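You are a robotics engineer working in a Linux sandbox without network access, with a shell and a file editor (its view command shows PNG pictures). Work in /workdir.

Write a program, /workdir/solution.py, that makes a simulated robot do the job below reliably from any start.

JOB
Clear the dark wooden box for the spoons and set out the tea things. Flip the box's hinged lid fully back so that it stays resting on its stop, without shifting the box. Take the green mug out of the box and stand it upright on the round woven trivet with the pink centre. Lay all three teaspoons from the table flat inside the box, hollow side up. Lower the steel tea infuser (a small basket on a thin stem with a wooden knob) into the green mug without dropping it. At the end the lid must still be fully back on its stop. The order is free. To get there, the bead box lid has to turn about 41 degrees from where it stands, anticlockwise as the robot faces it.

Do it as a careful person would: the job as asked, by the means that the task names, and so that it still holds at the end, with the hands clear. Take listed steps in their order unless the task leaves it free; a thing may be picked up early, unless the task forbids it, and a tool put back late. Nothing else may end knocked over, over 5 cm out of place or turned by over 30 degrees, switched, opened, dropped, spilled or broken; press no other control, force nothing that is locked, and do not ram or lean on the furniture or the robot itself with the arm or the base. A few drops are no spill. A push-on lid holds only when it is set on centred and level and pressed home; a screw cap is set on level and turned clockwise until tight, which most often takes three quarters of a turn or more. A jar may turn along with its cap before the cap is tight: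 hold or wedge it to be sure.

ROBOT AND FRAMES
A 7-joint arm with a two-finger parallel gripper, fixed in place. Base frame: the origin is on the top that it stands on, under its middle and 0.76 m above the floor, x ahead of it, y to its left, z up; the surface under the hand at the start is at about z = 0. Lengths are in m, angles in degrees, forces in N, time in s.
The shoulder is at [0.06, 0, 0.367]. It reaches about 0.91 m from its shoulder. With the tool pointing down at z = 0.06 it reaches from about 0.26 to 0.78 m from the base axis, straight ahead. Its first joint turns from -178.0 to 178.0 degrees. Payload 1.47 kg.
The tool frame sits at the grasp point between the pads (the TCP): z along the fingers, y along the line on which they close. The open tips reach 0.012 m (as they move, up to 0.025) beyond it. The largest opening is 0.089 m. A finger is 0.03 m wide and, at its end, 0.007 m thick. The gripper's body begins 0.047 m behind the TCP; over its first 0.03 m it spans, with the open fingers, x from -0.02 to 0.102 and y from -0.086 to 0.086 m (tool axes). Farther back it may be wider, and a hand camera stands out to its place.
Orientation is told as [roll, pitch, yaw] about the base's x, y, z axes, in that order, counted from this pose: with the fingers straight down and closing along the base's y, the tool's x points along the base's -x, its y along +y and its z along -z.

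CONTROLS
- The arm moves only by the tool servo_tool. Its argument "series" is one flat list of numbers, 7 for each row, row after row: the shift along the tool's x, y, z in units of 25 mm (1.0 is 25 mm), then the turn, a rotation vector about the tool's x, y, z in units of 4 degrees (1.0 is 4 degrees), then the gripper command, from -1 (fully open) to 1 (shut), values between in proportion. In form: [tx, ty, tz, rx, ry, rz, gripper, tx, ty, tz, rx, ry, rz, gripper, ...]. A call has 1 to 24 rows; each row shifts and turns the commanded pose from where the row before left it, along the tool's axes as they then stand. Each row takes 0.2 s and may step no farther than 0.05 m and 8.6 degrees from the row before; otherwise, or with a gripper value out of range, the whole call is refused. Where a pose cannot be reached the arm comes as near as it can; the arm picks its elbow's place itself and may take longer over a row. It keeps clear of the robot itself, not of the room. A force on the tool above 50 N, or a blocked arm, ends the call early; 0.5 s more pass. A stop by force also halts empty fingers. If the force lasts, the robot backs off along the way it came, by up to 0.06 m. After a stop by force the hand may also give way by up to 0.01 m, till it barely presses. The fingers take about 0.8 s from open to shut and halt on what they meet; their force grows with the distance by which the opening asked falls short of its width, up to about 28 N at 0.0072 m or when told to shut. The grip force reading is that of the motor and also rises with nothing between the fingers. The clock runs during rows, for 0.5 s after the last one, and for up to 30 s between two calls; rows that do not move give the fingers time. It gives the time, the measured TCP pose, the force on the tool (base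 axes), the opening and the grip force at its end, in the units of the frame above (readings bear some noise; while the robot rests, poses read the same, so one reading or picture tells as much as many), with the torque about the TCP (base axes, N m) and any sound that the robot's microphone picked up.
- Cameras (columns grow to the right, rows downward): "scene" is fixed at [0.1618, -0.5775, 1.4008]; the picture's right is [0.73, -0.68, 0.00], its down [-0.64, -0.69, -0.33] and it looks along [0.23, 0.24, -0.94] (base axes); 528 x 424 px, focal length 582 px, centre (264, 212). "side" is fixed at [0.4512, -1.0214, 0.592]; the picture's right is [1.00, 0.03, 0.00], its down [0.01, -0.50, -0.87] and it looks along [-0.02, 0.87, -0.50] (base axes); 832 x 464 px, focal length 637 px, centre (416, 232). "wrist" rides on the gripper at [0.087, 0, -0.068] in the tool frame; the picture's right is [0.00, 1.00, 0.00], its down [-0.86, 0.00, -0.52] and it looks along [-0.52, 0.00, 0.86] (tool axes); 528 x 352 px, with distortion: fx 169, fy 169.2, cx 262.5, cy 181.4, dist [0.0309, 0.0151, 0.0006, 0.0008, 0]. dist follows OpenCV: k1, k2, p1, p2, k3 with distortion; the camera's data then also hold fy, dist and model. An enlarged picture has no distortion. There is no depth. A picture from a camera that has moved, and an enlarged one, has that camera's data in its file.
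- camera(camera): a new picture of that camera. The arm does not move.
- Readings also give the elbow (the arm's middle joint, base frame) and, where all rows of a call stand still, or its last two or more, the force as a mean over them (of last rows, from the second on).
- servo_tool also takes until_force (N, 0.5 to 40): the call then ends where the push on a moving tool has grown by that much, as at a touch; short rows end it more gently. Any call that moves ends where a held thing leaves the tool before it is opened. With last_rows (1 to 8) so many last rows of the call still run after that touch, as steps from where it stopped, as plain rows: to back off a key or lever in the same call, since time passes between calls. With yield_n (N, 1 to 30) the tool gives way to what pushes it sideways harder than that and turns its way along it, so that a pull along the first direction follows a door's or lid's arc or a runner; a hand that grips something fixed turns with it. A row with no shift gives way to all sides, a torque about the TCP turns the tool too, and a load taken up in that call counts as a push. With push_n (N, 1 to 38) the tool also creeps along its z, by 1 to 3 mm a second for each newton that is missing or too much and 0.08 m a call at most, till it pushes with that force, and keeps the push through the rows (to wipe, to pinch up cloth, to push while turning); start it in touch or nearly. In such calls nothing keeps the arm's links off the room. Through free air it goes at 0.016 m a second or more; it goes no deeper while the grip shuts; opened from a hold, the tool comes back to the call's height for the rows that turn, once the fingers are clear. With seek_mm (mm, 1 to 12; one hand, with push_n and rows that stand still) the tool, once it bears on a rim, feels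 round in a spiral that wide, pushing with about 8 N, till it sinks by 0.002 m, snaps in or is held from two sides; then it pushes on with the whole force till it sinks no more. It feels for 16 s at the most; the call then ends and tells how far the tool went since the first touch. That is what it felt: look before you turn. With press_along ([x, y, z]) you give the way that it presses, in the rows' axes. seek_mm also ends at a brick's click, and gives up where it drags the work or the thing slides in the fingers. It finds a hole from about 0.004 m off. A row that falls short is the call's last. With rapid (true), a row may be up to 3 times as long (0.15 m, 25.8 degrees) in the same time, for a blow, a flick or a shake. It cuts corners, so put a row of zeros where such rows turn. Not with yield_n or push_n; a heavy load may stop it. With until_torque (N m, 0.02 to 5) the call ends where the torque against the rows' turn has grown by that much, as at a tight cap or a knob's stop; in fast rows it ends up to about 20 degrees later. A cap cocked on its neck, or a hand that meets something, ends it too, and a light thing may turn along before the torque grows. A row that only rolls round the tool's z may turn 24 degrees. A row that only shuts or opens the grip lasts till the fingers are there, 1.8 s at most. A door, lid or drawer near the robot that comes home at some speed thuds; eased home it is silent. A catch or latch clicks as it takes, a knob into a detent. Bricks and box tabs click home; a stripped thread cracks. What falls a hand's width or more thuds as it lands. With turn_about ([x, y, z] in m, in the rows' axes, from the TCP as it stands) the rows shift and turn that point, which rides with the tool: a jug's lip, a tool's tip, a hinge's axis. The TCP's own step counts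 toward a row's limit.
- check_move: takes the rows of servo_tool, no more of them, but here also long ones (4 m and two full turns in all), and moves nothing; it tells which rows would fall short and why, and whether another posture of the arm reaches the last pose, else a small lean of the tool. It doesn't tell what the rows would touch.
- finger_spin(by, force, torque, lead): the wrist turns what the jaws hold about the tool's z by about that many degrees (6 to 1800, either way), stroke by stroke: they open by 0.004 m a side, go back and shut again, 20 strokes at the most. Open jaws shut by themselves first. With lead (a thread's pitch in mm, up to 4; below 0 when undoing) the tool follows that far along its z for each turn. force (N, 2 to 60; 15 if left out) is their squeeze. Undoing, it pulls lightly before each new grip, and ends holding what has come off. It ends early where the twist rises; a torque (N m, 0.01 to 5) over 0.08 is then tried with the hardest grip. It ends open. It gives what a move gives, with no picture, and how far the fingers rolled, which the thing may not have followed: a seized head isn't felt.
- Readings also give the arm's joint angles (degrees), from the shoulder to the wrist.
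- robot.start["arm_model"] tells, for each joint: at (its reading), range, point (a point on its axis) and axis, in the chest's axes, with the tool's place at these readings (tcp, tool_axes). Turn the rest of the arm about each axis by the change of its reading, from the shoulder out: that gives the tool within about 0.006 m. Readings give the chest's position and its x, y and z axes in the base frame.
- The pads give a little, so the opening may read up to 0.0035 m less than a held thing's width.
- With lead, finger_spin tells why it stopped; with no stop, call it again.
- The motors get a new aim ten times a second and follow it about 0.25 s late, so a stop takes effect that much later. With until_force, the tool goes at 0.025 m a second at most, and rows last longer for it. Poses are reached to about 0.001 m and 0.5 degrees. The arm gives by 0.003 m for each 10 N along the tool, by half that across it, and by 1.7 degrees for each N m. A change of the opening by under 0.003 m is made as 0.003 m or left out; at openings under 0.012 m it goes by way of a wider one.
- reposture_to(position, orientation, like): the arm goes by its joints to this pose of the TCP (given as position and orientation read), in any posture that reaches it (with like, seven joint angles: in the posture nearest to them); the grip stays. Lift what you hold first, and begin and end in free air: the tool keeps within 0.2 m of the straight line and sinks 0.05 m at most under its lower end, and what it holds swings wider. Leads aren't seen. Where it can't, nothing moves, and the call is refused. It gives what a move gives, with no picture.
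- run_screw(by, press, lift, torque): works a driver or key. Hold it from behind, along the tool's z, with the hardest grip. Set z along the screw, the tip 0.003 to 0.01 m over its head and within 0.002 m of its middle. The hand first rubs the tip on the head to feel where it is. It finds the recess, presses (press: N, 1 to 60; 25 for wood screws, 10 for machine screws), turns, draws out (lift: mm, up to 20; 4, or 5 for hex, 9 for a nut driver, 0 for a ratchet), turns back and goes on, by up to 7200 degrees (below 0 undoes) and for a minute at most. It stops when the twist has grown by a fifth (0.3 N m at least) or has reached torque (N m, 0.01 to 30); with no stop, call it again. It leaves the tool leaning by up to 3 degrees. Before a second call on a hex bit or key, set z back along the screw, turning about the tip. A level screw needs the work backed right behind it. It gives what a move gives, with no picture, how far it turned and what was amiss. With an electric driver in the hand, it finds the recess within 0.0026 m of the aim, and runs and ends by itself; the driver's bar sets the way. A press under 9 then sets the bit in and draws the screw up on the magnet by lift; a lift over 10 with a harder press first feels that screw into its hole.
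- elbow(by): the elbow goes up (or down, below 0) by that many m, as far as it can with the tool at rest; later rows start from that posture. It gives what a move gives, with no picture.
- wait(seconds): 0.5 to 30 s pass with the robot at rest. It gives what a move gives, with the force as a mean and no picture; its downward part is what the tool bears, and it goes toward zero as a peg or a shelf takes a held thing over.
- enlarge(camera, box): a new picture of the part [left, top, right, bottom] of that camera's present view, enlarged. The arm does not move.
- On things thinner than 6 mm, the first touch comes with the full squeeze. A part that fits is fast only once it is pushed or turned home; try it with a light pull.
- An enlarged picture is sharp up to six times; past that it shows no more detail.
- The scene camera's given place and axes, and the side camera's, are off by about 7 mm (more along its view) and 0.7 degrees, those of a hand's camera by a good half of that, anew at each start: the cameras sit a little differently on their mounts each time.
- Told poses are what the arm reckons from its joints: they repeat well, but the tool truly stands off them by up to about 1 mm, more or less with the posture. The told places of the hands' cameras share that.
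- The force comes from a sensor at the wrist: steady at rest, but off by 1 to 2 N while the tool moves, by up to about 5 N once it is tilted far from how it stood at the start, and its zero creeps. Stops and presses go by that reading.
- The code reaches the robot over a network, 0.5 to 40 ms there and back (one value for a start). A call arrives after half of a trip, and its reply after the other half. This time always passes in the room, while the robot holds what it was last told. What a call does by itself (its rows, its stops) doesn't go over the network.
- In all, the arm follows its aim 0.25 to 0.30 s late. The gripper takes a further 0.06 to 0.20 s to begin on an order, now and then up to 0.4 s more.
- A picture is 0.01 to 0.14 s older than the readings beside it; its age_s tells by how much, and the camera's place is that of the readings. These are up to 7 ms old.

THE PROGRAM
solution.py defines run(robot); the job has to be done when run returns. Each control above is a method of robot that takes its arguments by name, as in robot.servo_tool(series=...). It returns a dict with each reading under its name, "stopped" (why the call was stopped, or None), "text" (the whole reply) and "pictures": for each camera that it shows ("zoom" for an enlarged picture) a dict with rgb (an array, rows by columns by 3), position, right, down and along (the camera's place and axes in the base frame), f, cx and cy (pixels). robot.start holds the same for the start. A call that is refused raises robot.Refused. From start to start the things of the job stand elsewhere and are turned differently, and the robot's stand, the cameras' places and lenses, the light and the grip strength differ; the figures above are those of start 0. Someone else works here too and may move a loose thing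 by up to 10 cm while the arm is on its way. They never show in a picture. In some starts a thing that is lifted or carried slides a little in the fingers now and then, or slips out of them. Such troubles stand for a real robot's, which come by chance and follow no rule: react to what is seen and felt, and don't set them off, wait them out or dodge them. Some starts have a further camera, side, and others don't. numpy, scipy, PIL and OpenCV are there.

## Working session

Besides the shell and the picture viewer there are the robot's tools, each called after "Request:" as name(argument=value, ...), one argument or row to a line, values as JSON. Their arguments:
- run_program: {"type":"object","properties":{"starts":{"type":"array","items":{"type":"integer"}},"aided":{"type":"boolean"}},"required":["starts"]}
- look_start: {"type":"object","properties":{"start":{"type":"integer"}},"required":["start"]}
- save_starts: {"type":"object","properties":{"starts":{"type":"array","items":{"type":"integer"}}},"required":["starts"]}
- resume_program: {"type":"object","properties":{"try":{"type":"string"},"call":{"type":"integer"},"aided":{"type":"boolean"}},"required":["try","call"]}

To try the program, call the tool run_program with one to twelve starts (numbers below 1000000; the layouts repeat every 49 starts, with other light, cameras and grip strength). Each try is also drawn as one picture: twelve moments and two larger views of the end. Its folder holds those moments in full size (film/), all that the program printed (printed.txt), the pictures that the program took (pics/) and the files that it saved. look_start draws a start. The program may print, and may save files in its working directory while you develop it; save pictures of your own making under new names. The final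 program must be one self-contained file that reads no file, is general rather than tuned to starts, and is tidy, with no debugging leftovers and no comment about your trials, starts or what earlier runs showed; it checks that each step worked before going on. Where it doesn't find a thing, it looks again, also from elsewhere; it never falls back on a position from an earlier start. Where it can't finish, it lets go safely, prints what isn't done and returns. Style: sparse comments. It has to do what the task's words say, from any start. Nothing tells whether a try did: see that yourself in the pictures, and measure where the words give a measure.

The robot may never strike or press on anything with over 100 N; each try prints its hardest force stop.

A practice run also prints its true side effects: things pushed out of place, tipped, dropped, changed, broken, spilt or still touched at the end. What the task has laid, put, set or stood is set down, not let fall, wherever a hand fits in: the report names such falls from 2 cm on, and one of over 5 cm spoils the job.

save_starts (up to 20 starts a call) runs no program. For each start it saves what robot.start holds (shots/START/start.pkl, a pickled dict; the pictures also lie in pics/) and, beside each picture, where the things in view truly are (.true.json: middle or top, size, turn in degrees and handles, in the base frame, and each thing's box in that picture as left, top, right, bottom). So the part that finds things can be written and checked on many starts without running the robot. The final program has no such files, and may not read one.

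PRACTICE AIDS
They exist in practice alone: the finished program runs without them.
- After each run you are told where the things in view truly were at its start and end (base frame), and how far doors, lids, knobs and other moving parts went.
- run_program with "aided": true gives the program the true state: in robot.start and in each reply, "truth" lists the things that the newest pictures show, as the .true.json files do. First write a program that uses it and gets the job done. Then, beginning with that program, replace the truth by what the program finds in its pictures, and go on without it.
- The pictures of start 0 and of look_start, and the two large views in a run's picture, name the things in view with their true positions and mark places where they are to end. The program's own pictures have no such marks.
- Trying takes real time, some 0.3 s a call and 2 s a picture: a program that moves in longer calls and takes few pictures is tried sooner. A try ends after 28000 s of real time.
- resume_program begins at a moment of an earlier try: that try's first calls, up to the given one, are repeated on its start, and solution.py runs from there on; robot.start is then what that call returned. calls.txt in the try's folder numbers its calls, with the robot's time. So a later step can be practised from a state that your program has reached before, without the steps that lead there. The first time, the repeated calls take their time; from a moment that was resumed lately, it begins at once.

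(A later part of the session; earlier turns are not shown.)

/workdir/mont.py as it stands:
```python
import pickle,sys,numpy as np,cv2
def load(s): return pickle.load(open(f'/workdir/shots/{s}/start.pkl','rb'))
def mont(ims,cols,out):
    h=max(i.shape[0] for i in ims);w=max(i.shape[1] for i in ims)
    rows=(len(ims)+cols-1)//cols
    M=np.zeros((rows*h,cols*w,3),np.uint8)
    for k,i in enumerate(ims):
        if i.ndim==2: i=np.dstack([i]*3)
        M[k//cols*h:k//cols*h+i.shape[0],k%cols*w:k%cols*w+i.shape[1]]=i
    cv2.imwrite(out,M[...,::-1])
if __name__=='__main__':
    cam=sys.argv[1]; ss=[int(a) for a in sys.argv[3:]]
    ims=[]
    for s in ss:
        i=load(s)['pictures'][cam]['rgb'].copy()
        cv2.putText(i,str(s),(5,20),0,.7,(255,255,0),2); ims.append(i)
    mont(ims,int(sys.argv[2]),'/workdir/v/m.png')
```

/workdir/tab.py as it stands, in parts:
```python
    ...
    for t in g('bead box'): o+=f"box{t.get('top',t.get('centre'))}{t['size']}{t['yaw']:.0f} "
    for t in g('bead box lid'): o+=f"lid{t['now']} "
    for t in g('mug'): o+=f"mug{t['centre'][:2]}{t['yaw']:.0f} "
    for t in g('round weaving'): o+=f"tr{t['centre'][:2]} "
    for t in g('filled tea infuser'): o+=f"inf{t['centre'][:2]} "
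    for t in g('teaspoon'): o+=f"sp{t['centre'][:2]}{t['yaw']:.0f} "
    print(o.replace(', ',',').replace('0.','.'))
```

View /workdir/v/m1.png

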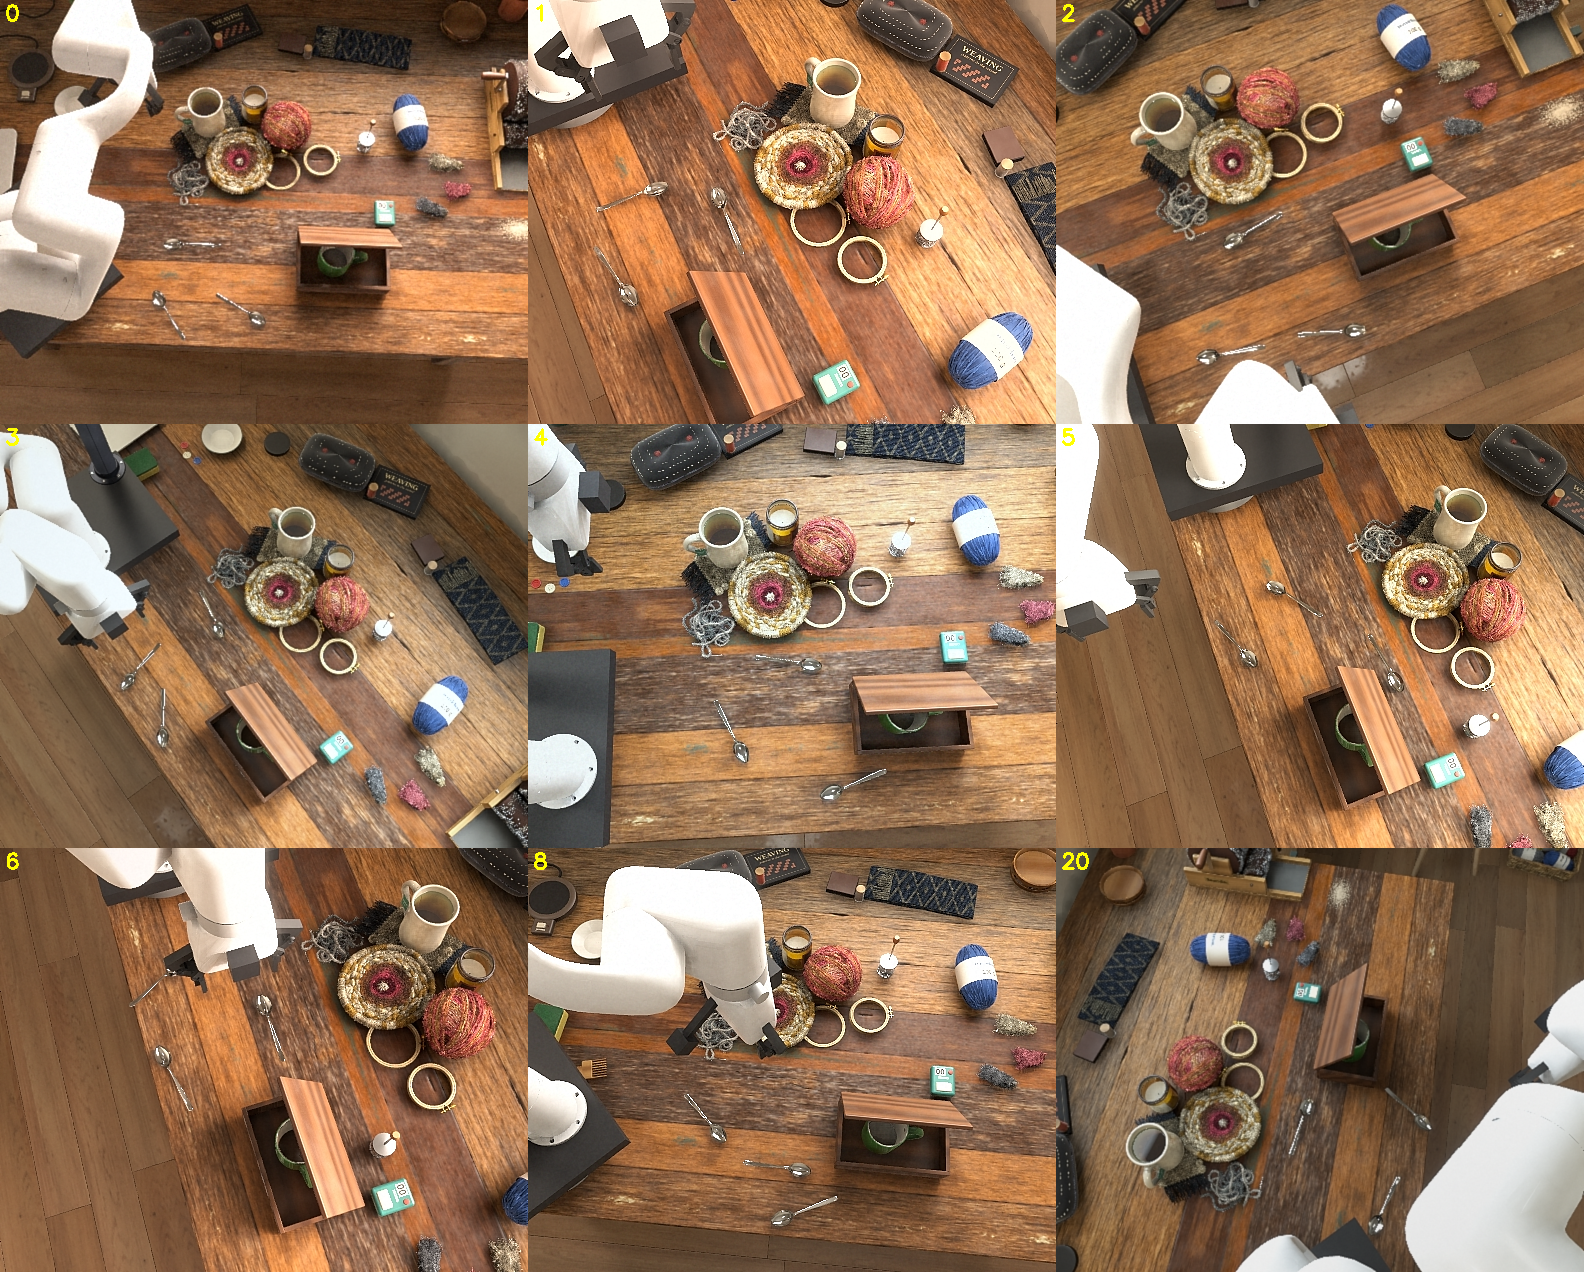

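View /workdir/v/m2.png

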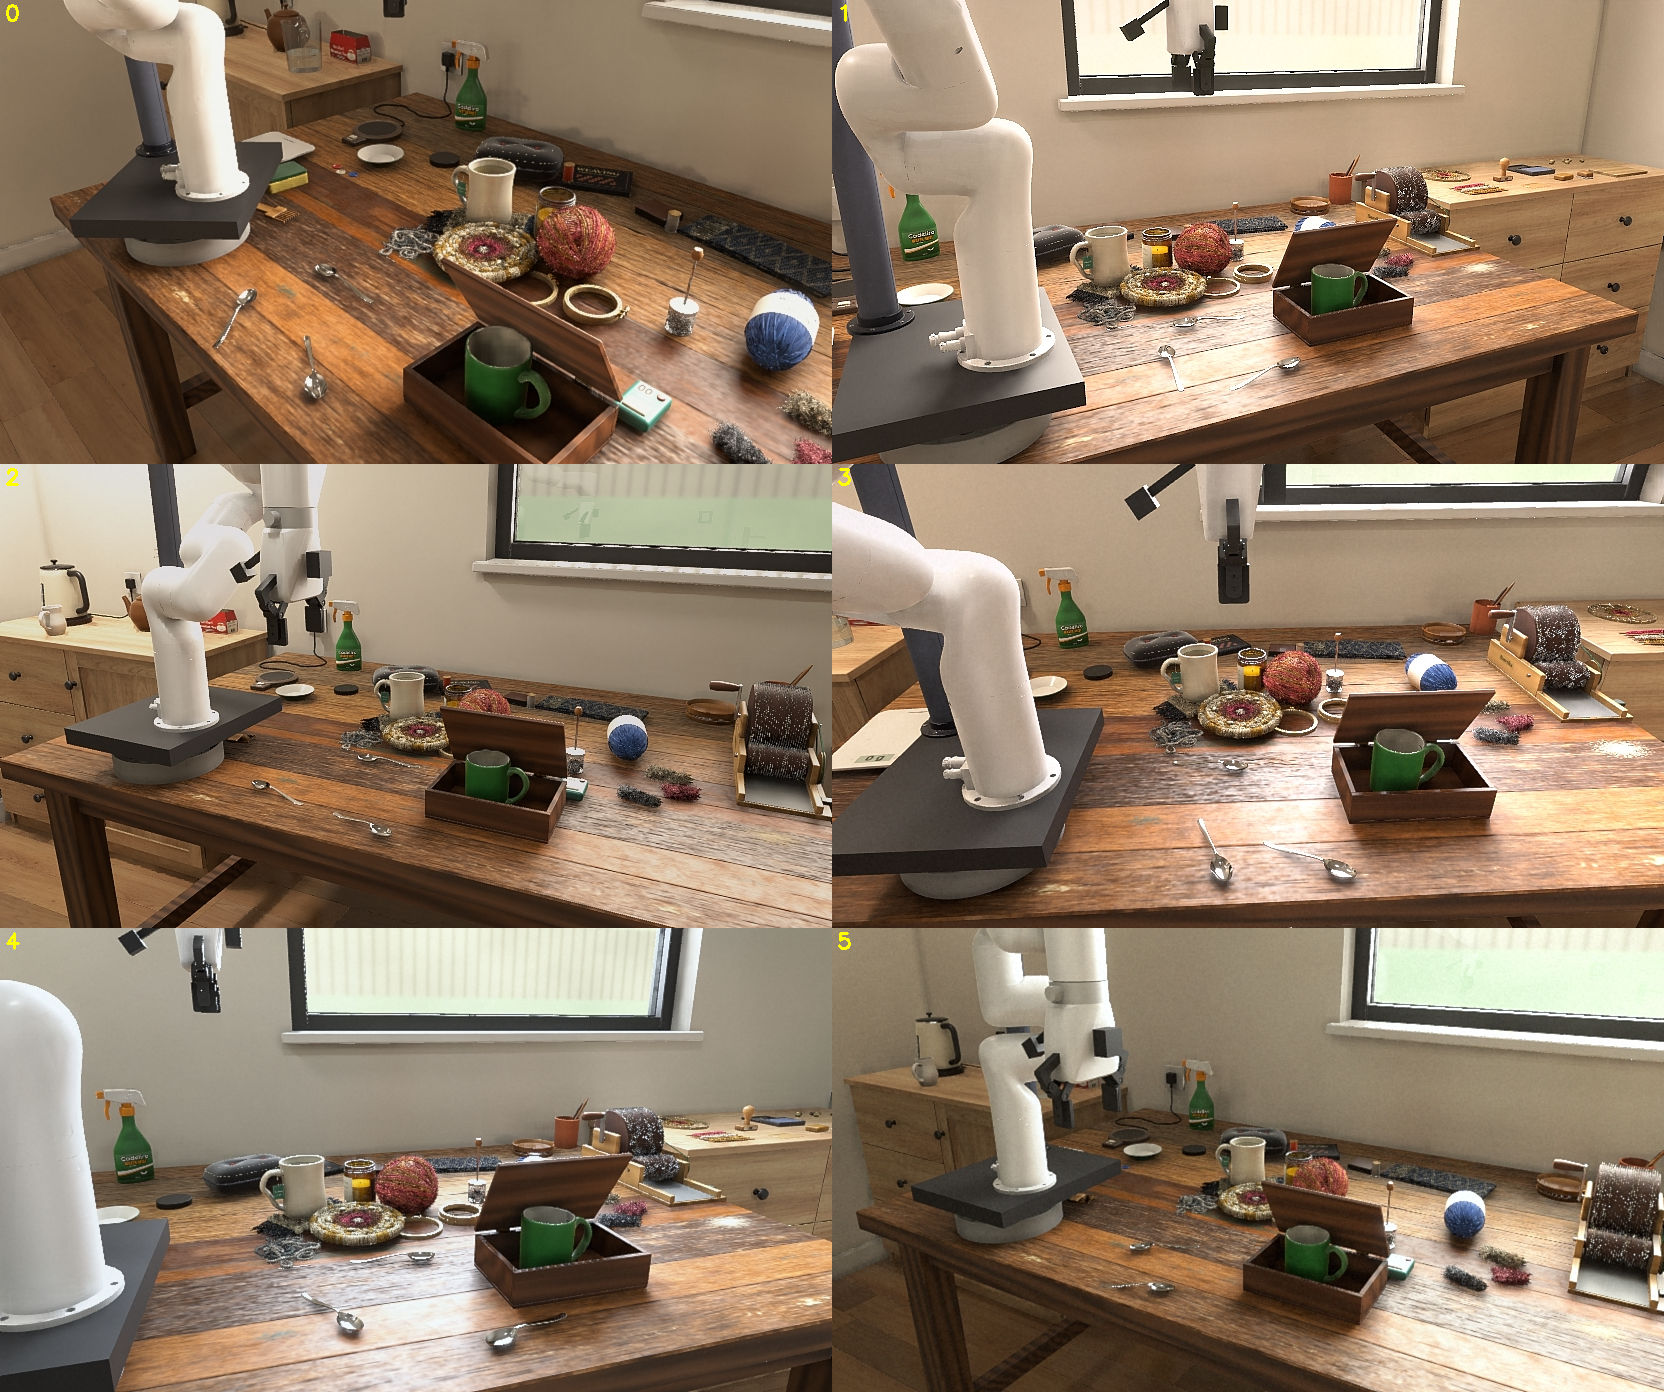

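View /workdir/v/m.png

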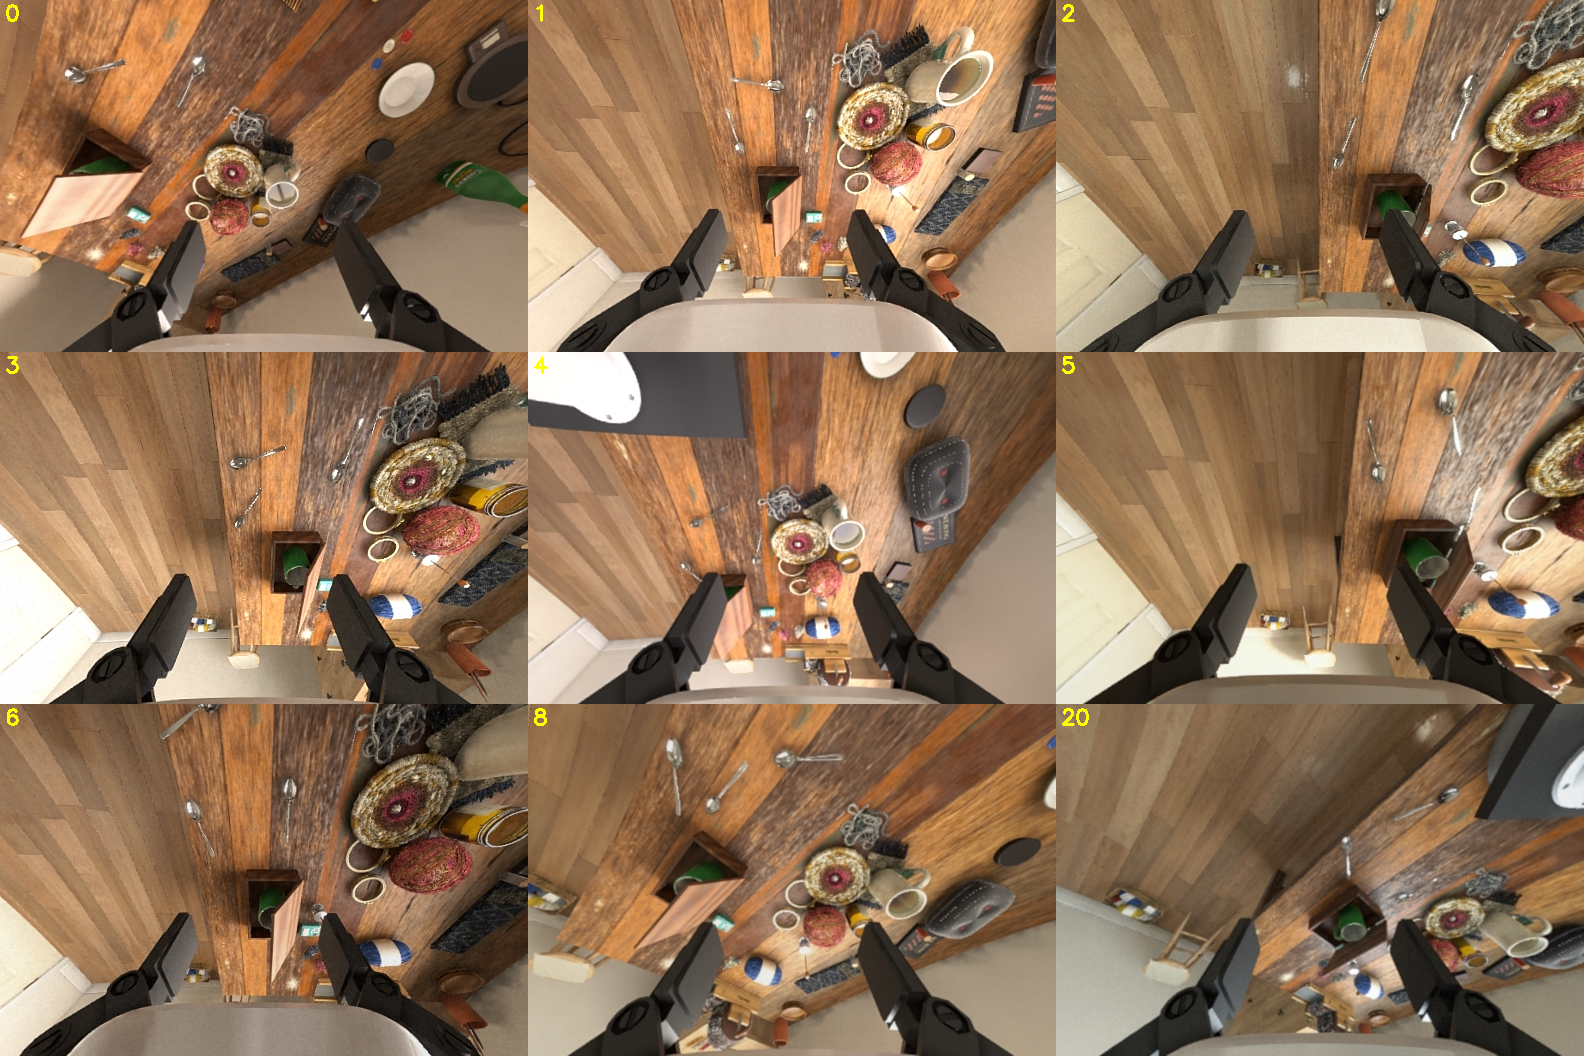

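```bash
cd /workdir; python3 - <<'E'
from mont import *
import json,glob
R0=np.diag([-1,1,-1.])
for s in range(0,24):
    st=load(s);p=st['pictures']['wrist']
    print(s,(R0@(p['position']-st['position'])).round(4),(R0@p['along']).round(3),p['f'],p['fy'],p['cx'],p['cy'],p['dist'][:2],p['rgb'].shape)
tl=set()
for f in glob.glob('shots/*/pics/*.true.json'):
    for t in json.load(open(f))['things']:
        if 'tilt' in t: tl.add((t['name'],t['tilt'],tuple(t['size']),tuple(t['foot_top_z'])))
for t in sorted(tl): print(t)
E
cat > base.py <<'E'
import time, pickle
import numpy as np
import cv2
from scipy.spatial.transform import Rotation as Rot
DOWN = np.diag([-1.0, 1.0, -1.0])
def rot(rpy): return Rot.from_euler('xyz', rpy, degrees=True).as_matrix() @ DOWN
def rpy(R): return Rot.from_matrix(R @ DOWN).as_euler('xyz', degrees=True)
def Rz(a): return Rot.from_euler('z', a, degrees=True).as_matrix()
def aim(heading, tilt=0, roll=0):
    return Rot.from_euler('ZYX', [heading, -tilt, roll], degrees=True).as_matrix() @ np.diag([1.0,-1.0,-1.0])
class Arm:
    def __init__(s, robot):
        s.robot=robot; s.grip=-1.0; s.take(robot.start); s.n=0
    def take(s,r):
        s.r=r; s.p=np.array(r['position'],float); s.R=rot(r['orientation']); return r
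    def rows(s,p,R,step=0.04,turn=8.0,grip=None):
        g=s.grip if grip is None else grip
        p=np.array(p,float)
        rv=Rot.from_matrix(s.R.T@R).as_rotvec()
        n=int(max(1,np.ceil(np.linalg.norm(p-s.p)/step),np.ceil(np.degrees(np.linalg.norm(rv))/turn)))
        out=[];Rc=s.R
        for i in range(n):
            out.append([*(Rc.T@(p-s.p)/n/0.025),*(np.degrees(rv)/n/4),g]); Rc=Rc@Rot.from_rotvec(rv/n).as_matrix()
        return out
    def go(s,p,R=None,step=0.04,turn=8.0,grip=None,**k):
        R=s.R if R is None else R
        if grip is not None: s.grip=grip
        rows=s.rows(p,R,step,turn)
        for i in range(0,len(rows),24):
            t=time.time()
            r=s.take(s.robot.servo_tool(series=[float(x) for row in rows[i:i+24] for x in row],**k))
            print('go',np.round(p,4),'err',np.round((s.p-p)*1000,1),np.round(np.degrees(Rot.from_matrix(R.T@s.R).magnitude()),2),r['stopped'],'F',r['force'],'q',r['joint angles'],'gap',r['finger_gap'],'clk',r['clock'],list(r.get('pictures',{})),round(time.time()-t,1))
            if r['stopped']: break
        return r
    def still(s,grip=None,n=1):
        if grip is not None: s.grip=grip
        r=s.take(s.robot.servo_tool(series=[0,0,0,0,0,0,s.grip]*n))
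        print('still',s.grip,r['position'],r['stopped'],'F',r['force'],r['wrist_torque'],'gap',r['finger_gap'],r['grasp_force'],'clk',r['clock'])
        return r
    def save(s,r,name):
        pickle.dump(dict(r),open(f'{s.n:02d}_{name}.pkl','wb')); s.n+=1
        return r
def project(c,P):
    d=np.asarray(P,float)-c['position']
    z=d@c['along']; x=d@c['right']/z; y=d@c['down']/z
    if c.get('dist') is not None:
        k1,k2,p1,p2,k3=c['dist']; r2=x*x+y*y; k=1+r2*(k1+r2*(k2+r2*k3))
        x,y=x*k+2*p1*x*y+p2*(r2+2*x*x), y*k+p1*(r2+2*y*y)+2*p2*x*y
    return np.stack([c['cx']+c['f']*x,c['cy']+c.get('fy',c['f'])*y],-1)
def boxof(c,P,r):
    u=project(c,np.asarray(P)+r*np.array([[i,j,k] for i in(-1,1) for j in (-1,1) for k in (-.5,.5)]))
    h,w=c['rgb'].shape[:2]
    return [int(max(0,u[:,0].min())),int(max(0,u[:,1].min())),int(min(w,u[:,0].max())),int(min(h,u[:,1].max()))]
E
cat base.py > solution.py; cat >> solution.py <<'E'
def run(robot):
    a=Arm(robot)
    T=robot.start['truth']
    if isinstance(T,dict): T=T['things']
    g=lambda n:[t for t in T if t['name']==n]
    print([t['name'] for t in T])
    t=time.time()
    r=a.take(robot.reposture_to(position=[0.45,0.05,0.38],orientation=rpy(aim(0)).tolist(),like=[0,0,0,110,0,70,0]))
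    print(r['text'],time.time()-t)
    def pic(cam,name):
        t=time.time(); r=a.save(robot.camera(camera=cam),name); print(name,time.time()-t,r['clock'] if 'clock' in r else None); return r['pictures'][cam]
    def zoom(cam,box,name):
        t=time.time(); r=a.save(robot.enlarge(camera=cam,box=box),name); z=r['pictures']['zoom']; print(name,box,time.time()-t,{k:(v if k!='rgb' else v.shape) for k,v in z.items()}); return r
    c=pic('scene','scene'); r=zoom('scene',[0,0,528,424],'scenefull'); print(r['text'])
    zoom('scene',[0,0,264,212],'sceneq')
    c=pic('side','side')
    lid=g('bead box lid')[0]
    zoom('side',boxof(c,lid['centre'],0.12),'sidebox')
    zoom('side',boxof(c,a.p+[0,0,.05],0.12),'sidegrip')
    c=pic('wrist','wrist'); zoom('wrist',[0,0,528,352],'wristfull'); zoom('wrist',[100,50,428,270],'wristmid')
    r=a.go([0.5,-0.02,0.25],aim(0,30)); print(r['text'])
    c=pic('wrist','wrist'); zoom('wrist',boxof(c,lid['centre'],0.12),'wbox')
    a.go([0.55,0.05,0.25],aim(0,45))
    c=pic('wrist','wrist'); zoom('wrist',boxof(c,lid['centre'],0.12),'wbox')
    inf=g('filled tea infuser')[0]
    a.go([0.55,0.25,0.3],aim(20,45))
    a.go(np.array(inf['centre'])+[-0.08,-0.03,0.14],aim(20,45))
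    c=pic('wrist','wrist'); zoom('wrist',boxof(c,inf['centre'],0.08),'winf')
    tr=g('round weaving')[0]
    a.go(np.array(tr['centre'])+[0,0,0.22],aim(20,10))
    c=pic('wrist','wrist'); zoom('wrist',boxof(c,tr['centre'],0.1),'wtr')
    for sp in g('teaspoon'):
        a.go(np.array(sp['centre'])+[0,0,0.2],aim(0,0))
        a.go(np.array(sp['centre'])+[0,0,0.1],aim(0,0))
        c=pic('wrist','wrist'); zoom('wrist',boxof(c,sp['centre'],0.09),'wsp')
        a.go(np.array(sp['centre'])+[0,0,0.2],aim(0,0))
    a.go([0.42,-0.05,0.15],aim(90))
    for gr in (-1,0,0.5,1):
        a.still(gr,3)
        c=pic('side','side'); zoom('side',boxof(c,a.p+[0,0,.07],0.11),'sidegrip')
E
```

```text
0 [ 0.0865  0.0006 -0.0674] [-0.515 -0.001  0.857] 169.0 169.2 262.5 181.4 [0.0309 0.0151] (352, 528, 3)
1 [ 0.0864 -0.0005 -0.0673] [-0.517  0.001  0.856] 169.0 169.2 262.5 181.4 [0.0309 0.0151] (352, 528, 3)
2 [ 0.0867  0.0007 -0.0677] [-0.518 -0.001  0.856] 169.0 169.2 262.5 181.4 [0.0309 0.0151] (352, 528, 3)
3 [ 0.0861 -0.0004 -0.0676] [-0.517  0.004  0.856] 169.0 169.2 262.5 181.4 [0.0309 0.0151] (352, 528, 3)
4 [ 0.0869  0.     -0.0677] [-0.516 -0.001  0.856] 169.0 169.2 262.5 181.4 [0.0309 0.0151] (352, 528, 3)
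5 [ 0.0867 -0.0003 -0.0676] [-0.516 -0.     0.856] 169.0 169.2 262.5 181.4 [0.0309 0.0151] (352, 528, 3)
6 [ 0.0869  0.0006 -0.0676] [-0.516 -0.003  0.857] 169.0 169.2 262.5 181.4 [0.0309 0.0151] (352, 528, 3)
7 [ 0.0857  0.     -0.0678] [-0.514 -0.002  0.858] 169.0 169.2 262.5 181.4 [0.0309 0.0151] (352, 528, 3)
8 [ 0.0871  0.0005 -0.0674] [-0.518 -0.001  0.855] 169.0 169.2 262.5 181.4 [0.0309 0.0151] (352, 528, 3)
9 [ 0.0861  0.0001 -0.0675] [-0.516 -0.     0.857] 169.0 169.2 262.5 181.4 [0.0309 0.0151] (352, 528, 3)
10 [ 0.0858  0.     -0.0677] [-0.517 -0.     0.856] 169.0 169.2 262.5 181.4 [0.0309 0.0151] (352, 528, 3)
11 [ 0.0864  0.0006 -0.0677] [-0.517  0.     0.856] 169.0 169.2 262.5 181.4 [0.0309 0.0151] (352, 528, 3)
12 [ 0.0861  0.     -0.0675] [-0.517  0.     0.856] 169.0 169.2 262.5 181.4 [0.0309 0.0151] (352, 528, 3)
13 [ 0.0866 -0.0003 -0.0671] [-0.519 -0.001  0.854] 169.0 169.2 262.5 181.4 [0.0309 0.0151] (352, 528, 3)
14 [ 0.0865 -0.0005 -0.0678] [-0.516  0.001  0.856] 169.0 169.2 262.5 181.4 [0.0309 0.0151] (352, 528, 3)
15 [ 0.0858  0.0001 -0.0676] [-0.518 -0.001  0.856] 169.0 169.2 262.5 181.4 [0.0309 0.0151] (352, 528, 3)
16 [ 0.0872  0.0003 -0.0678] [-0.518 -0.001  0.856] 169.0 169.2 262.5 181.4 [0.0309 0.0151] (352, 528, 3)
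17 [ 0.0858 -0.0007 -0.0676] [-0.516  0.     0.856] 169.0 169.2 262.5 181.4 [0.0309 0.0151] (352, 528, 3)
18 [ 0.0863  0.0005 -0.0678] [-0.516  0.     0.857] 169.0 169.2 262.5 181.4 [0.0309 0.0151] (352, 528, 3)
19 [ 0.0869  0.0001 -0.0676] [-0.519 -0.001  0.855] 169.0 169.2 262.5 181.4 [0.0309 0.0151] (352, 528, 3)
20 [ 0.0867 -0.0006 -0.0676] [-0.515  0.003  0.857] 169.0 169.2 262.5 181.4 [0.0309 0.0151] (352, 528, 3)
21 [ 0.0865 -0.0003 -0.0676] [-0.518  0.     0.856] 169.0 169.2 262.5 181.4 [0.0309 0.0151] (352, 528, 3)
22 [ 0.0871  0.0005 -0.0675] [-0.52  -0.     0.854] 169.0 169.2 262.5 181.4 [0.0309 0.0151] (352, 528, 3)
23 [ 0.0864  0.0005 -0.0674] [-0.517  0.001  0.856] 169.0 169.2 262.5 181.4 [0.0309 0.0151] (352, 528, 3)
('amber jar candle', 0, (0.067, 0.067, 0.088), (0.0, 0.089))
('bead box', 0, (0.22, 0.14, 0.055), (0.0, 0.055))
('coral yarn ball', 0, (0.121, 0.118, 0.112), (0.0, 0.112))
('cream mug', 2, (0.126, 0.087, 0.108), (0.004, 0.117))
('filled tea infuser', 0, (0.04, 0.04, 0.14), (0.0, 0.14))
('fringed mug rug', 2, (0.225, 0.092, 0.006), (0.0, 0.01))
('mug', 0, (0.116, 0.078, 0.095), (0.006, 0.101))
('plain bamboo ring', 0, (0.087, 0.087, 0.009), (0.0, 0.009))
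('round weaving', 0, (0.174, 0.188, 0.023), (0.009, 0.033))
('smallest embroidery hoop', 0, (0.08, 0.08, 0.009), (0.009, 0.018))
('smallest embroidery hoop outer ring', 0, (0.087, 0.096, 0.009), (0.009, 0.018))
('tapestry needle', 90, (0.002, 0.002, 0.051), (0.0, 0.002))
('teaspoon', 0, (0.14, 0.029, 0.014), (0.0, 0.014))
('teaspoon', 1, (0.14, 0.029, 0.014), (0.0, 0.014))
('ten-centimetre embroidery hoop', 0, (0.095, 0.095, 0.009), (0.0, 0.009))
('ten-centimetre embroidery hoop outer ring', 0, (0.102, 0.111, 0.009), (0.0, 0.009))
```

Request:
run_program(
  starts=[3],
  aided=true,
)

```text
start 3: the program ran to its end; ended at 37 s after 51 calls; force stops 0; side effects: none; picture: runs/004_start3/film.png
truly, at the start (base frame, m): bead box lid middle [0.65, 0.105, 0.124], turned to 58.6 degrees (shut 0.0, open 100.0); mug middle [0.648, 0.075, 0.054], turned 0.0 degrees; round weaving middle [0.387, 0.336, 0.021], turned 0.0 degrees; teaspoon middle [0.465, -0.07, 0.007], turned -34.0 degrees; bead box top [0.65, 0.07, 0.006], turned 0.0 degrees; teaspoon middle [0.332, -0.042, 0.007], turned -73.0 degrees; teaspoon middle [0.326, 0.168, 0.007], turned -13.0 degrees; filled tea infuser middle [0.612, 0.465, 0.07], turned 27.0 degrees
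truly, at the end (base frame, m): bead box lid middle [0.65, 0.105, 0.124], turned to 58.6 degrees (shut 0.0, open 100.0); mug middle [0.648, 0.075, 0.054], turned 0.0 degrees; round weaving middle [0.387, 0.336, 0.021], turned 0.0 degrees; teaspoon middle [0.465, -0.07, 0.007], turned -34.0 degrees; bead box top [0.65, 0.07, 0.006], turned 0.0 degrees; teaspoon middle [0.332, -0.042, 0.007], turned -73.0 degrees; teaspoon middle [0.326, 0.168, 0.007], turned -13.0 degrees; filled tea infuser middle [0.612, 0.465, 0.07], turned 27.0 degrees; bead box middle [0.65, 0.07, 0.028], turned 0.0 degrees; tapestry needle middle [0.263, 0.215, 0.001], turned -90.0 degrees; thick speckled yarn middle [0.254, 0.26, 0.007]; slate yarn middle [0.259, 0.271, 0.003]; short speckled yarn middle [0.273, 0.284, 0.005]; charcoal yarn middle [0.259, 0.277, 0.004]; long speckled yarn middle [0.261, 0.286, 0.006]; ten-centimetre embroidery hoop middle [0.495, 0.312, 0.005], turned 159.0 degrees
truly, parts that move: bead box lid turns from 0 (shut) to 100 (open) degrees: 58.6 at the start, 58.6 to 58.6 on the way, 58.6 at the end; count key slides from 0 (shut) to 3 (open) mm: -0 at the start, -0 to -0 on the way, -0 at the end; red clear key slides from 0 (shut) to 3 (open) mm: -0 at the start, -0 to -0 on the way, -0 at the end; ten-centimetre embroidery hoop screw turns from 0 (shut) to 360 (open) degrees: 0 at the start, 0 to 0 on the way, 0 at the end; smallest embroidery hoop screw turns from 0 (shut) to 360 (open) degrees: 0 at the start, 0 to 0 on the way, 0 at the end; tea bag tag turns from -35 (shut) to 35 (open) degrees: 1.2 at the start, 1.2 to 1.2 on the way, 1.2 at the end
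 0.36 None F [-0.2, -0.1, 0.4] q [-10.9, 32.2, 55.6, 134.1, 132.7, -36.2, -98.6] gap 0.0888 clk 26.9 [] 0.8
wrist 1.2944605350494385 None
wsp [107, 65, 421, 258] 1.1732537746429443 {'position': array([0.4128, 0.1678, 0.1744]), 'right': array([ 0.0018, -1.    , -0.0061]), 'down': array([-0.8532, -0.0048,  0.5216]), 'along': array([-0.5216,  0.0044, -0.8532]), 'f': 294.3, 'cx': 262.1, 'cy': 210.5, 'age_s': 0.113, 'rgb': (354, 528, 3)}
go [0.326 0.168 0.207] err [ 0.5 -0.3 -0.3] 0.44 None F [-0.2, -0.1, -0.3] q [-30.2, 22.5, 74.9, 129.8, 150.0, -47.7, -115.6] gap 0.0888 clk 28.2 [] 0.8
go [ 0.42 -0.05  0.15] err [-22.8  50.7  13.9] 21.1 None F [-0.3, -0.1, -0.1] q [-60.9, 89.5, 96.9, 134.0, 95.2, -94.7, -175.5] gap 0.0888 clk 30.8 [] 2.5
still -1 [0.3973, 0.0009, 0.1638] None F [-0.2, 0.0, -0.1] [0.0, -0.02, -0.01] gap 0.0888 0.0 clk 32.0
side 1.304927110671997 None
sidegrip [325, 156, 531, 311] 0.6845626831054688 {'position': array([ 0.3581, -0.5935,  0.5196]), 'right': array([ 0.9987, -0.0512,  0.    ]), 'down': array([-0.0228, -0.4456, -0.8949]), 'along': array([ 0.0458,  0.8938, -0.4462]), 'f': 1517.3, 'cx': 380.1, 'cy': 227.5, 'age_s': 0.133, 'rgb': (464, 832, 3)}
still 0 [0.3973, 0.001, 0.1638] None F [-0.1, -0.1, 0.1] [0.01, 0.0, -0.02] gap 0.0449 0.0 clk 33.9
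side 2.180495500564575 None
sidegrip [325, 156, 531, 311] 1.2302918434143066 {'position': array([ 0.3581, -0.5935,  0.5196]), 'right': array([ 0.9987, -0.0512,  0.    ]), 'down': array([-0.0228, -0.4456, -0.8949]), 'along': array([ 0.0458,  0.8938, -0.4462]), 'f': 1517.3, 'cx': 380.1, 'cy': 227.5, 'age_s': 0.104, 'rgb': (464, 832, 3)}
still 0.5 [0.3973, 0.001, 0.1638] None F [-0.2, 0.0, 0.1] [0.0, -0.02, -0.01] gap 0.0221 0.0 clk 35.6
side 1.2925446033477783 None
sidegrip [325, 156, 531, 311] 1.3469111919403076 {'position': array([ 0.3581, -0.5935,  0.5196]), 'right': array([ 0.9987, -0.0512,  0.    ]), 'down': array([-0.0228, -0.4456, -0.8949]), 'along': array([ 0.0458,  0.8938, -0.4462]), 'f': 1517.3, 'cx': 380.1, 'cy': 227.5, 'age_s': 0.11, 'rgb': (464, 832, 3)}
still 1 [0.3973, 0.001, 0.1637] None F [-0.2, -0.1, -0.2] [0.02, -0.03, -0.02] gap 0.0 21.7 clk 37.3
side 3.4592671394348145 None
sidegrip [325, 156, 531, 311] 1.3560714721679688 {'position': array([ 0.3581, -0.5935,  0.5196]), 'right': array([ 0.9987, -0.0512,  0.    ]), 'down': array([-0.0228, -0.4456, -0.8949]), 'along': array([ 0.0458,  0.8938, -0.4462]), 'f': 1517.3, 'cx': 380.1, 'cy': 227.5, 'age_s': 0.116, 'rgb': (464, 832, 3)}
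```

```bash
cd /workdir/runs/004_start3; ls . pics | head -120 | tr '\n' ' '; cut -c1-330 printed.txt | head -90
```

```text
.: 00_scene.pkl 01_scenefull.pkl 02_sceneq.pkl 03_side.pkl 04_sidebox.pkl 05_sidegrip.pkl 06_wrist.pkl 07_wristfull.pkl 08_wristmid.pkl 09_wrist.pkl 10_wbox.pkl 11_wrist.pkl 12_wbox.pkl 13_wrist.pkl 14_winf.pkl 15_wrist.pkl 16_wtr.pkl 17_wrist.pkl 18_wsp.pkl 19_wrist.pkl 20_wsp.pkl 21_wrist.pkl 22_wsp.pkl 23_side.pkl 24_sidegrip.pkl 25_side.pkl 26_sidegrip.pkl 27_side.pkl 28_sidegrip.pkl 29_side.pkl 30_sidegrip.pkl calls.txt film film.png pics printed.txt solution.py  pics: 000_scene.json 000_scene.png 000_side.json 000_side.png 000_wrist.json 000_wrist.png 002_scene.json 002_scene.png 003_zoom.json 003_zoom.png 004_zoom.json 004_zoom.png 005_side.json 005_side.png 006_zoom.json 006_zoom.png 007_zoom.json 007_zoom.png 008_wrist.json 008_wrist.png 009_zoom.json 009_zoom.png 010_zoom.json 010_zoom.png 012_wrist.json 012_wrist.png 013_zoom.json 013_zoom.png 015_wrist.json 015_wrist.png 016_zoom.json 016_zoom.png 020_wrist.json 020_wrist.png 021_zoom.json 021_zoom.png 023_wrist.json 023_wrist.png 024_zoom.json 024_zoom.png 028_wrist.json 028_wrist.png 029_zoom.json 029_zoom.png 034_wrist.json 034_wrist.png 035_zoom.json 035_zoom.png 039_wrist.json 039_wrist.png 040_zoom.json 040_zoom.png 045_side.json 045_side.png 046_zoom.json 046_zoom.png 049_side.json 049_side.png 050_zoom.json 050_zoom.png 052_side.json 052_side.png 053_zoom.json 053_zoom.png 055_side.json 055_side.png 056_zoom.json 056_zoom.png ['bead box lid', 'mug', 'round weaving', 'teaspoon', 'bead box', 'teaspoon', 'teaspoon', 'filled tea infuser']
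clock: 3.7
position: [0.45, 0.0496, 0.3798]
orientation: [0.1, -0.3, -180.0]
force: [0.0, -0.1, 0.1]
wrist_torque: [0.0, 0.0, 0.01]
finger_gap: 0.0888
grasp_force: 0.1
joint angles: [7.6, -16.1, -0.3, 124.7, -0.1, 71.6, 7.4]
elbow: [0.029, -0.0042, 0.6629]
chest position: [-0.0001, -0.0001, 0.367]
chest axes: [[1.0, 0.0, 0.0], [0.0, 1.0, 0.0], [0.0, 0.0, 1.0]] 2.1958041191101074
scene 1.2401881217956543 None
scenefull [0, 0, 528, 424] 1.0085532665252686 {'position': array([ 0.7732, -0.0194,  1.3409]), 'right': array([0.5943, 0.8043, 0.    ]), 'down': array([ 0.7659, -0.566 , -0.3049]), 'along': array([-0.2453,  0.1812, -0.9524]), 'f': 582.5, 'cx': 264.0, 'cy': 212.0, 'age_s': 0.121, 'rgb': (424, 528, 3)}
1.00 times; it has an f, cx and cy of its own
sceneq [0, 0, 264, 212] 0.44101715087890625 {'position': array([ 0.7732, -0.0194,  1.3409]), 'right': array([0.5943, 0.8043, 0.    ]), 'down': array([ 0.7659, -0.566 , -0.3049]), 'along': array([-0.2453,  0.1812, -0.9524]), 'f': 1164.9, 'cx': 528.0, 'cy': 424.0, 'age_s': 0.128, 'rgb': (424, 528, 3)}
side 1.170555830001831 None
sidebox [485, 190, 698, 333] 1.3685100078582764 {'position': array([ 0.3581, -0.5935,  0.5196]), 'right': array([ 0.9987, -0.0512,  0.    ]), 'down': array([-0.0228, -0.4456, -0.8949]), 'along': array([ 0.0458,  0.8938, -0.4462]), 'f': 1644.6, 'cx': -153.5, 'cy': 136.3, 'age_s': 0.124, 'rgb': (464, 832, 3)}
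sidegrip [358, 3, 607, 138] 1.1751151084899902 {'position': array([ 0.3581, -0.5935,  0.5196]), 'right': array([ 0.9987, -0.0512,  0.    ]), 'down': array([-0.0228, -0.4456, -0.8949]), 'along': array([ 0.0458,  0.8938, -0.4462]), 'f': 1693.6, 'cx': 193.8, 'cy': 771.6, 'age_s': 0.117, 'rgb': (464, 832, 3)}
wrist 1.366431713104248 None
wristfull [0, 0, 528, 352] 1.18739914894104 {'position': array([0.5375, 0.0497, 0.4473]), 'right': array([ 3.1e-03, -1.0e+00, -8.0e-04]), 'down': array([-0.8531, -0.003 ,  0.5217]), 'along': array([-0.5217, -0.0009, -0.8531]), 'f': 178.0, 'cx': 263.4, 'cy': 182.1, 'age_s': 0.11, 'rgb': (354, 528, 3)}
wristmid [100, 50, 428, 270] 1.111325740814209 {'position': array([0.5375, 0.0497, 0.4473]), 'right': array([ 3.1e-03, -1.0e+00, -8.0e-04]), 'down': array([-0.8531, -0.003 ,  0.5217]), 'along': array([-0.5217, -0.001 , -0.8531]), 'f': 277.0, 'cx': 262.3, 'cy': 210.5, 'age_s': 0.117, 'rgb': (354, 528, 3)}
go [ 0.5  -0.02  0.25] err [0.6 0.4 1.2] 0.1 None F [0.1, -0.2, 0.3] q [6.3, -11.6, -9.5, 156.8, -0.3, 4.7, -3.3] gap 0.0888 clk 5.5 [] 0.8
clock: 5.5
position: [0.5006, -0.0196, 0.2512]
orientation: [-0.1, 30.0, 180.0]
force: [0.1, -0.2, 0.3]
wrist_torque: [0.02, 0.05, 0.01]
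finger_gap: 0.0888
grasp_force: 0.0
joint angles: [6.3, -11.6, -9.5, 156.8, -0.3, 4.7, -3.3]
elbow: [0.0529, -0.01, 0.6641]
joints allow a turn about the tool's z of: [230.0, -220.0]
chest position: [-0.0001, -0.0001, 0.367]
chest axes: [[1.0, 0.0, 0.0], [0.0, 1.0, 0.0], [0.0, 0.0, 1.0]]
wrist 1.1752746105194092 None
wbox [0, 0, 260, 190] 1.079404354095459 {'position': array([ 0.5417, -0.0197,  0.3527]), 'right': array([ 0.0016, -1.    , -0.0037]), 'down': array([-0.9998, -0.0017,  0.0204]), 'along': array([-0.0204,  0.0037, -0.9998]), 'f': 329.6, 'cx': 496.1, 'cy': 337.4, 'age_s': 0.137, 'rgb': (354, 528, 3)}
go [0.55 0.05 0.25] err [-0.1 -0.4 -0.8] 0.35 None F [-0.2, -0.5, 0.1] q [-34.7, 5.4, 52.4, 152.6, 38.7, -25.4, -26.1] gap 0.0888 clk 7.0 [] 0.9
wrist 4.08576774597168 None
wbox [67, 53, 331, 265] 1.2514128684997559 {'position': array([0.5633, 0.0497, 0.3587]), 'right': array([-0.0021, -1.    , -0.0036]), 'down': array([-0.9707,  0.003 , -0.2402]), 'along': array([ 0.2402,  0.003 , -0.9707]), 'f': 288.6, 'cx': 363.8, 'cy': 213.4, 'age_s': 0.114, 'rgb': (354, 528, 3)}
go [0.55 0.25 0.3 ] err [-1.   0.6 -0.1] 0.33 None F [0.5, -1.3, 0.4] q [-2.7, 10.7, 46.8, 127.4, 91.3, -22.1, -80.3] gap 0.0888 clk 8.8 [] 1.1
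go [0.532 0.435 0.21 ] err [-0.4 -1.3 -0.5] 0.1 None F [0.3, -0.8, -0.1] q [26.5, 46.5, 42.2, 99.3, 79.7, -47.8, -71.6] gap 0.0888 clk 10.6 [] 1.9
wrist 1.166215419769287 None
winf [177, 97, 337, 250] 1.1947543621063232 {'position': array([0.5442, 0.4384, 0.3185]), 'right': array([ 0.3465, -0.938 , -0.0023]), 'down': array([-0.9108, -0.3359, -0.2399]), 'along': array([ 0.2243,  0.0852, -0.9708]), 'f': 394.2, 'cx': 276.7, 'cy': 195.2, 'age_s': 0.124, 'rgb': (354, 528, 3)}
go [0.387 0.336 0.241] err [0.1 0.8 0.2] 0.2 None F [-0.1, -0.2, 0.1] q [5.1, 42.0, 66.9, 100.5, 128.1, -62.9, -111.1] gap 0.0888 clk 13.2 [] 1.6
wrist 1.369185447692871 None
wtr [185, 67, 354, 235] 1.438046932220459 {'position': array([0.457 , 0.3617, 0.3225]), 'right': array([ 0.3443, -0.9388, -0.0025]), 'down': array([-0.8741, -0.3215,  0.3643]), 'along': array([-0.3427, -0.1232, -0.9313]), 'f': 360.9, 'cx': 249.6, 'cy': 240.2, 'age_s': 0.139, 'rgb': (354, 528, 3)}
go [ 0.465 -0.07   0.207] err [0.6 0.8 1.1] 0.24 None F [-0.4, -0.1, 0.0] q [-57.0, 44.7, 70.2, 108.4, 132.0, -63.2, -147.4] gap 0.0888 clk 16.9 [] 2.5
go [ 0.465 -0.07   0.107] err [-0.3 -1.8  0.1] 0.1 None F [-0.2, -0.1, -0.2] q [-50.0, 51.1, 58.5, 111.8, 122.9, -52.4, -141.0] gap 0.0888 clk 18.8 [] 2.4
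wrist 1.3067123889923096 None
wsp [103, 65, 415, 257] 1.1653642654418945 {'position': array([ 0.5516, -0.0719,  0.1746]), 'right': array([ 1.5e-03, -1.0e+00, -4.0e-04]), 'down': array([-0.8549, -0.0014,  0.5189]), 'along': array([-5.189e-01, -5.000e-04, -8.549e-01]), 'f': 295.9, 'cx': 269.9, 'cy': 211.5, 'age_s': 0.116, 'rgb': (354, 528, 3)}
go [ 0.465 -0.07   0.207] err [-0.1  0.4  0.5] 0.14 None F [-0.2, -0.1, -0.1] q [-56.9, 44.6, 69.8, 108.3, 132.4, -63.1, -147.8] gap 0.0888 clk 20.1 [] 0.8
go [ 0.332 -0.042  0.207] err [ 0.  -0.1 -0.9] 0.0 None F [-0.1, 0.2, 0.3] q [-86.8, 26.6, 93.6, 138.9, 143.7, -49.1, -147.0] gap 0.0888 clk 21.5 [] 0.8
go [ 0.332 -0.042  0.107] err [-0.4  0.4  0.3] 0.32 None F [-0.5, 0.2, -0.1] q [-60.0, 29.9, 64.7, 143.6, 127.8, -34.6, -131.7] gap 0.0888 clk 22.7 [] 0.8
wrist 4.907212734222412 None
wsp [107, 65, 420, 257] 1.2191331386566162 {'position': array([ 0.419 , -0.0421,  0.1748]), 'right': array([ 0.0016, -1.    , -0.0039]), 'down': array([-0.8528, -0.0034,  0.5223]), 'along': array([-0.5223,  0.0025, -0.8528]), 'f': 295.1, 'cx': 262.9, 'cy': 211.4, 'age_s': 0.115, 'rgb': (354, 528, 3)}
go [ 0.332 -0.042  0.207] err [ 0.1 -0.4 -0. ] 0.36 None F [-0.3, -0.2, 0.3] q [-87.6, 25.9, 94.2, 139.1, 144.2, -48.6, -147.6] gap 0.0888 clk 24.0 [] 0.8
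go [0.326 0.168 0.207] err [0.1 0.9 0.2] 0.22 None F [-0.1, 0.0, 0.2] q [-28.9, 23.0, 74.1, 129.2, 149.7, -48.6, -114.7] gap 0.0888 clk 25.8 [] 1.1
go [0.326 0.168 0.107] err [-0.2  0.5  0.1] 0.36 None F [-0.2, -0.1, 0.4] q [-10.9, 32.2, 55.6, 134.1, 132.7, -36.2, -98.6] gap 0.0888 clk 26.9 [] 0.8
wrist 1.2944605350494385 None
wsp [107, 65, 421, 258] 1.1732537746429443 {'position': array([0.4128, 0.1678, 0.1744]), 'right': array([ 0.0018, -1.    , -0.0061]), 'down': array([-0.8532, -0.0048,  0.5216]), 'along': array([-0.5216,  0.0044, -0.8532]), 'f': 294.3, 'cx': 262.1, 'cy': 210.5, 'age_s': 0.113, 'rgb': (354, 528, 3)}
go [0.326 0.168 0.207] err [ 0.5 -0.3 -0.3] 0.44 None F [-0.2, -0.1, -0.3] q [-30.2, 22.5, 74.9, 129.8, 150.0, -47.7, -115.6] gap 0.0888 clk 28.2 [] 0.8
go [ 0.42 -0.05  0.15] err [-22.8  50.7  13.9] 21.1 None F [-0.3, -0.1, -0.1] q [-60.9, 89.5, 96.9, 134.0, 95.2, -94.7, -175.5] gap 0.0888 clk 30.8 [] 2.5
still -1 [0.3973, 0.0009, 0.1638] None F [-0.2, 0.0, -0.1] [0.0, -0.02, -0.01] gap 0.0888 0.0 clk 32.0
side 1.304927110671997 None
sidegrip [325, 156, 531, 311] 0.6845626831054688 {'position': array([ 0.3581, -0.5935,  0.5196]), 'right': array([ 0.9987, -0.0512,  0.    ]), 'down': array([-0.0228, -0.4456, -0.8949]), 'along': array([ 0.0458,  0.8938, -0.4462]), 'f': 1517.3, 'cx': 380.1, 'cy': 227.5, 'age_s': 0.133, 'rgb': (464, 832, 3)}
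still 0 [0.3973, 0.001, 0.1638] None F [-0.1, -0.1, 0.1] [0.01, 0.0, -0.02] gap 0.0449 0.0 clk 33.9
side 2.180495500564575 None
sidegrip [325, 156, 531, 311] 1.2302918434143066 {'position': array([ 0.3581, -0.5935,  0.5196]), 'right': array([ 0.9987, -0.0512,  0.    ]), 'down': array([-0.0228, -0.4456, -0.8949]), 'along': array([ 0.0458,  0.8938, -0.4462]), 'f': 1517.3, 'cx': 380.1, 'cy': 227.5, 'age_s': 0.104, 'rgb': (464, 832, 3)}
still 0.5 [0.3973, 0.001, 0.1638] None F [-0.2, 0.0, 0.1] [0.0, -0.02, -0.01] gap 0.0221 0.0 clk 35.6
side 1.2925446033477783 None
sidegrip [325, 156, 531, 311] 1.3469111919403076 {'position': array([ 0.3581, -0.5935,  0.5196]), 'right': array([ 0.9987, -0.0512,  0.    ]), 'down': array([-0.0228, -0.4456, -0.8949]), 'along': array([ 0.0458,  0.8938, -0.4462]), 'f': 1517.3, 'cx': 380.1, 'cy': 227.5, 'age_s': 0.11, 'rgb': (464, 832, 3)}
still 1 [0.3973, 0.001, 0.1637] None F [-0.2, -0.1, -0.2] [0.02, -0.03, -0.02] gap 0.0 21.7 clk 37.3
side 3.4592671394348145 None
sidegrip [325, 156, 531, 311] 1.3560714721679688 {'position': array([ 0.3581, -0.5935,  0.5196]), 'right': array([ 0.9987, -0.0512,  0.    ]), 'down': array([-0.0228, -0.4456, -0.8949]), 'along': array([ 0.0458,  0.8938, -0.4462]), 'f': 1517.3, 'cx': 380.1, 'cy': 227.5, 'age_s': 0.116, 'rgb': (464, 832, 3)}
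```

```bash
cd /workdir; cat > mm.py <<'E'
import sys,cv2,numpy as np
from mont import mont
ims=[]
for f in sys.argv[2:]:
    i=cv2.imread(f)[...,::-1].copy(); cv2.putText(i,f.split('/')[-1][:-4],(5,16),0,.5,(255,255,0),1); ims.append(i)
mont(ims,int(sys.argv[1]),'/workdir/v/m.png')
E
P=runs/004_start3/pics; python3 mm.py 2 $P/{006,007,046,050,053,056}_zoom.png; cp v/m.png v/m1.png; python3 mm.py 3 $P/{004,009,010,013,016,021,024,029,035,040}_zoom.png $P/028_wrist.png $P/015_wrist.png
```

```text
(no output)
```

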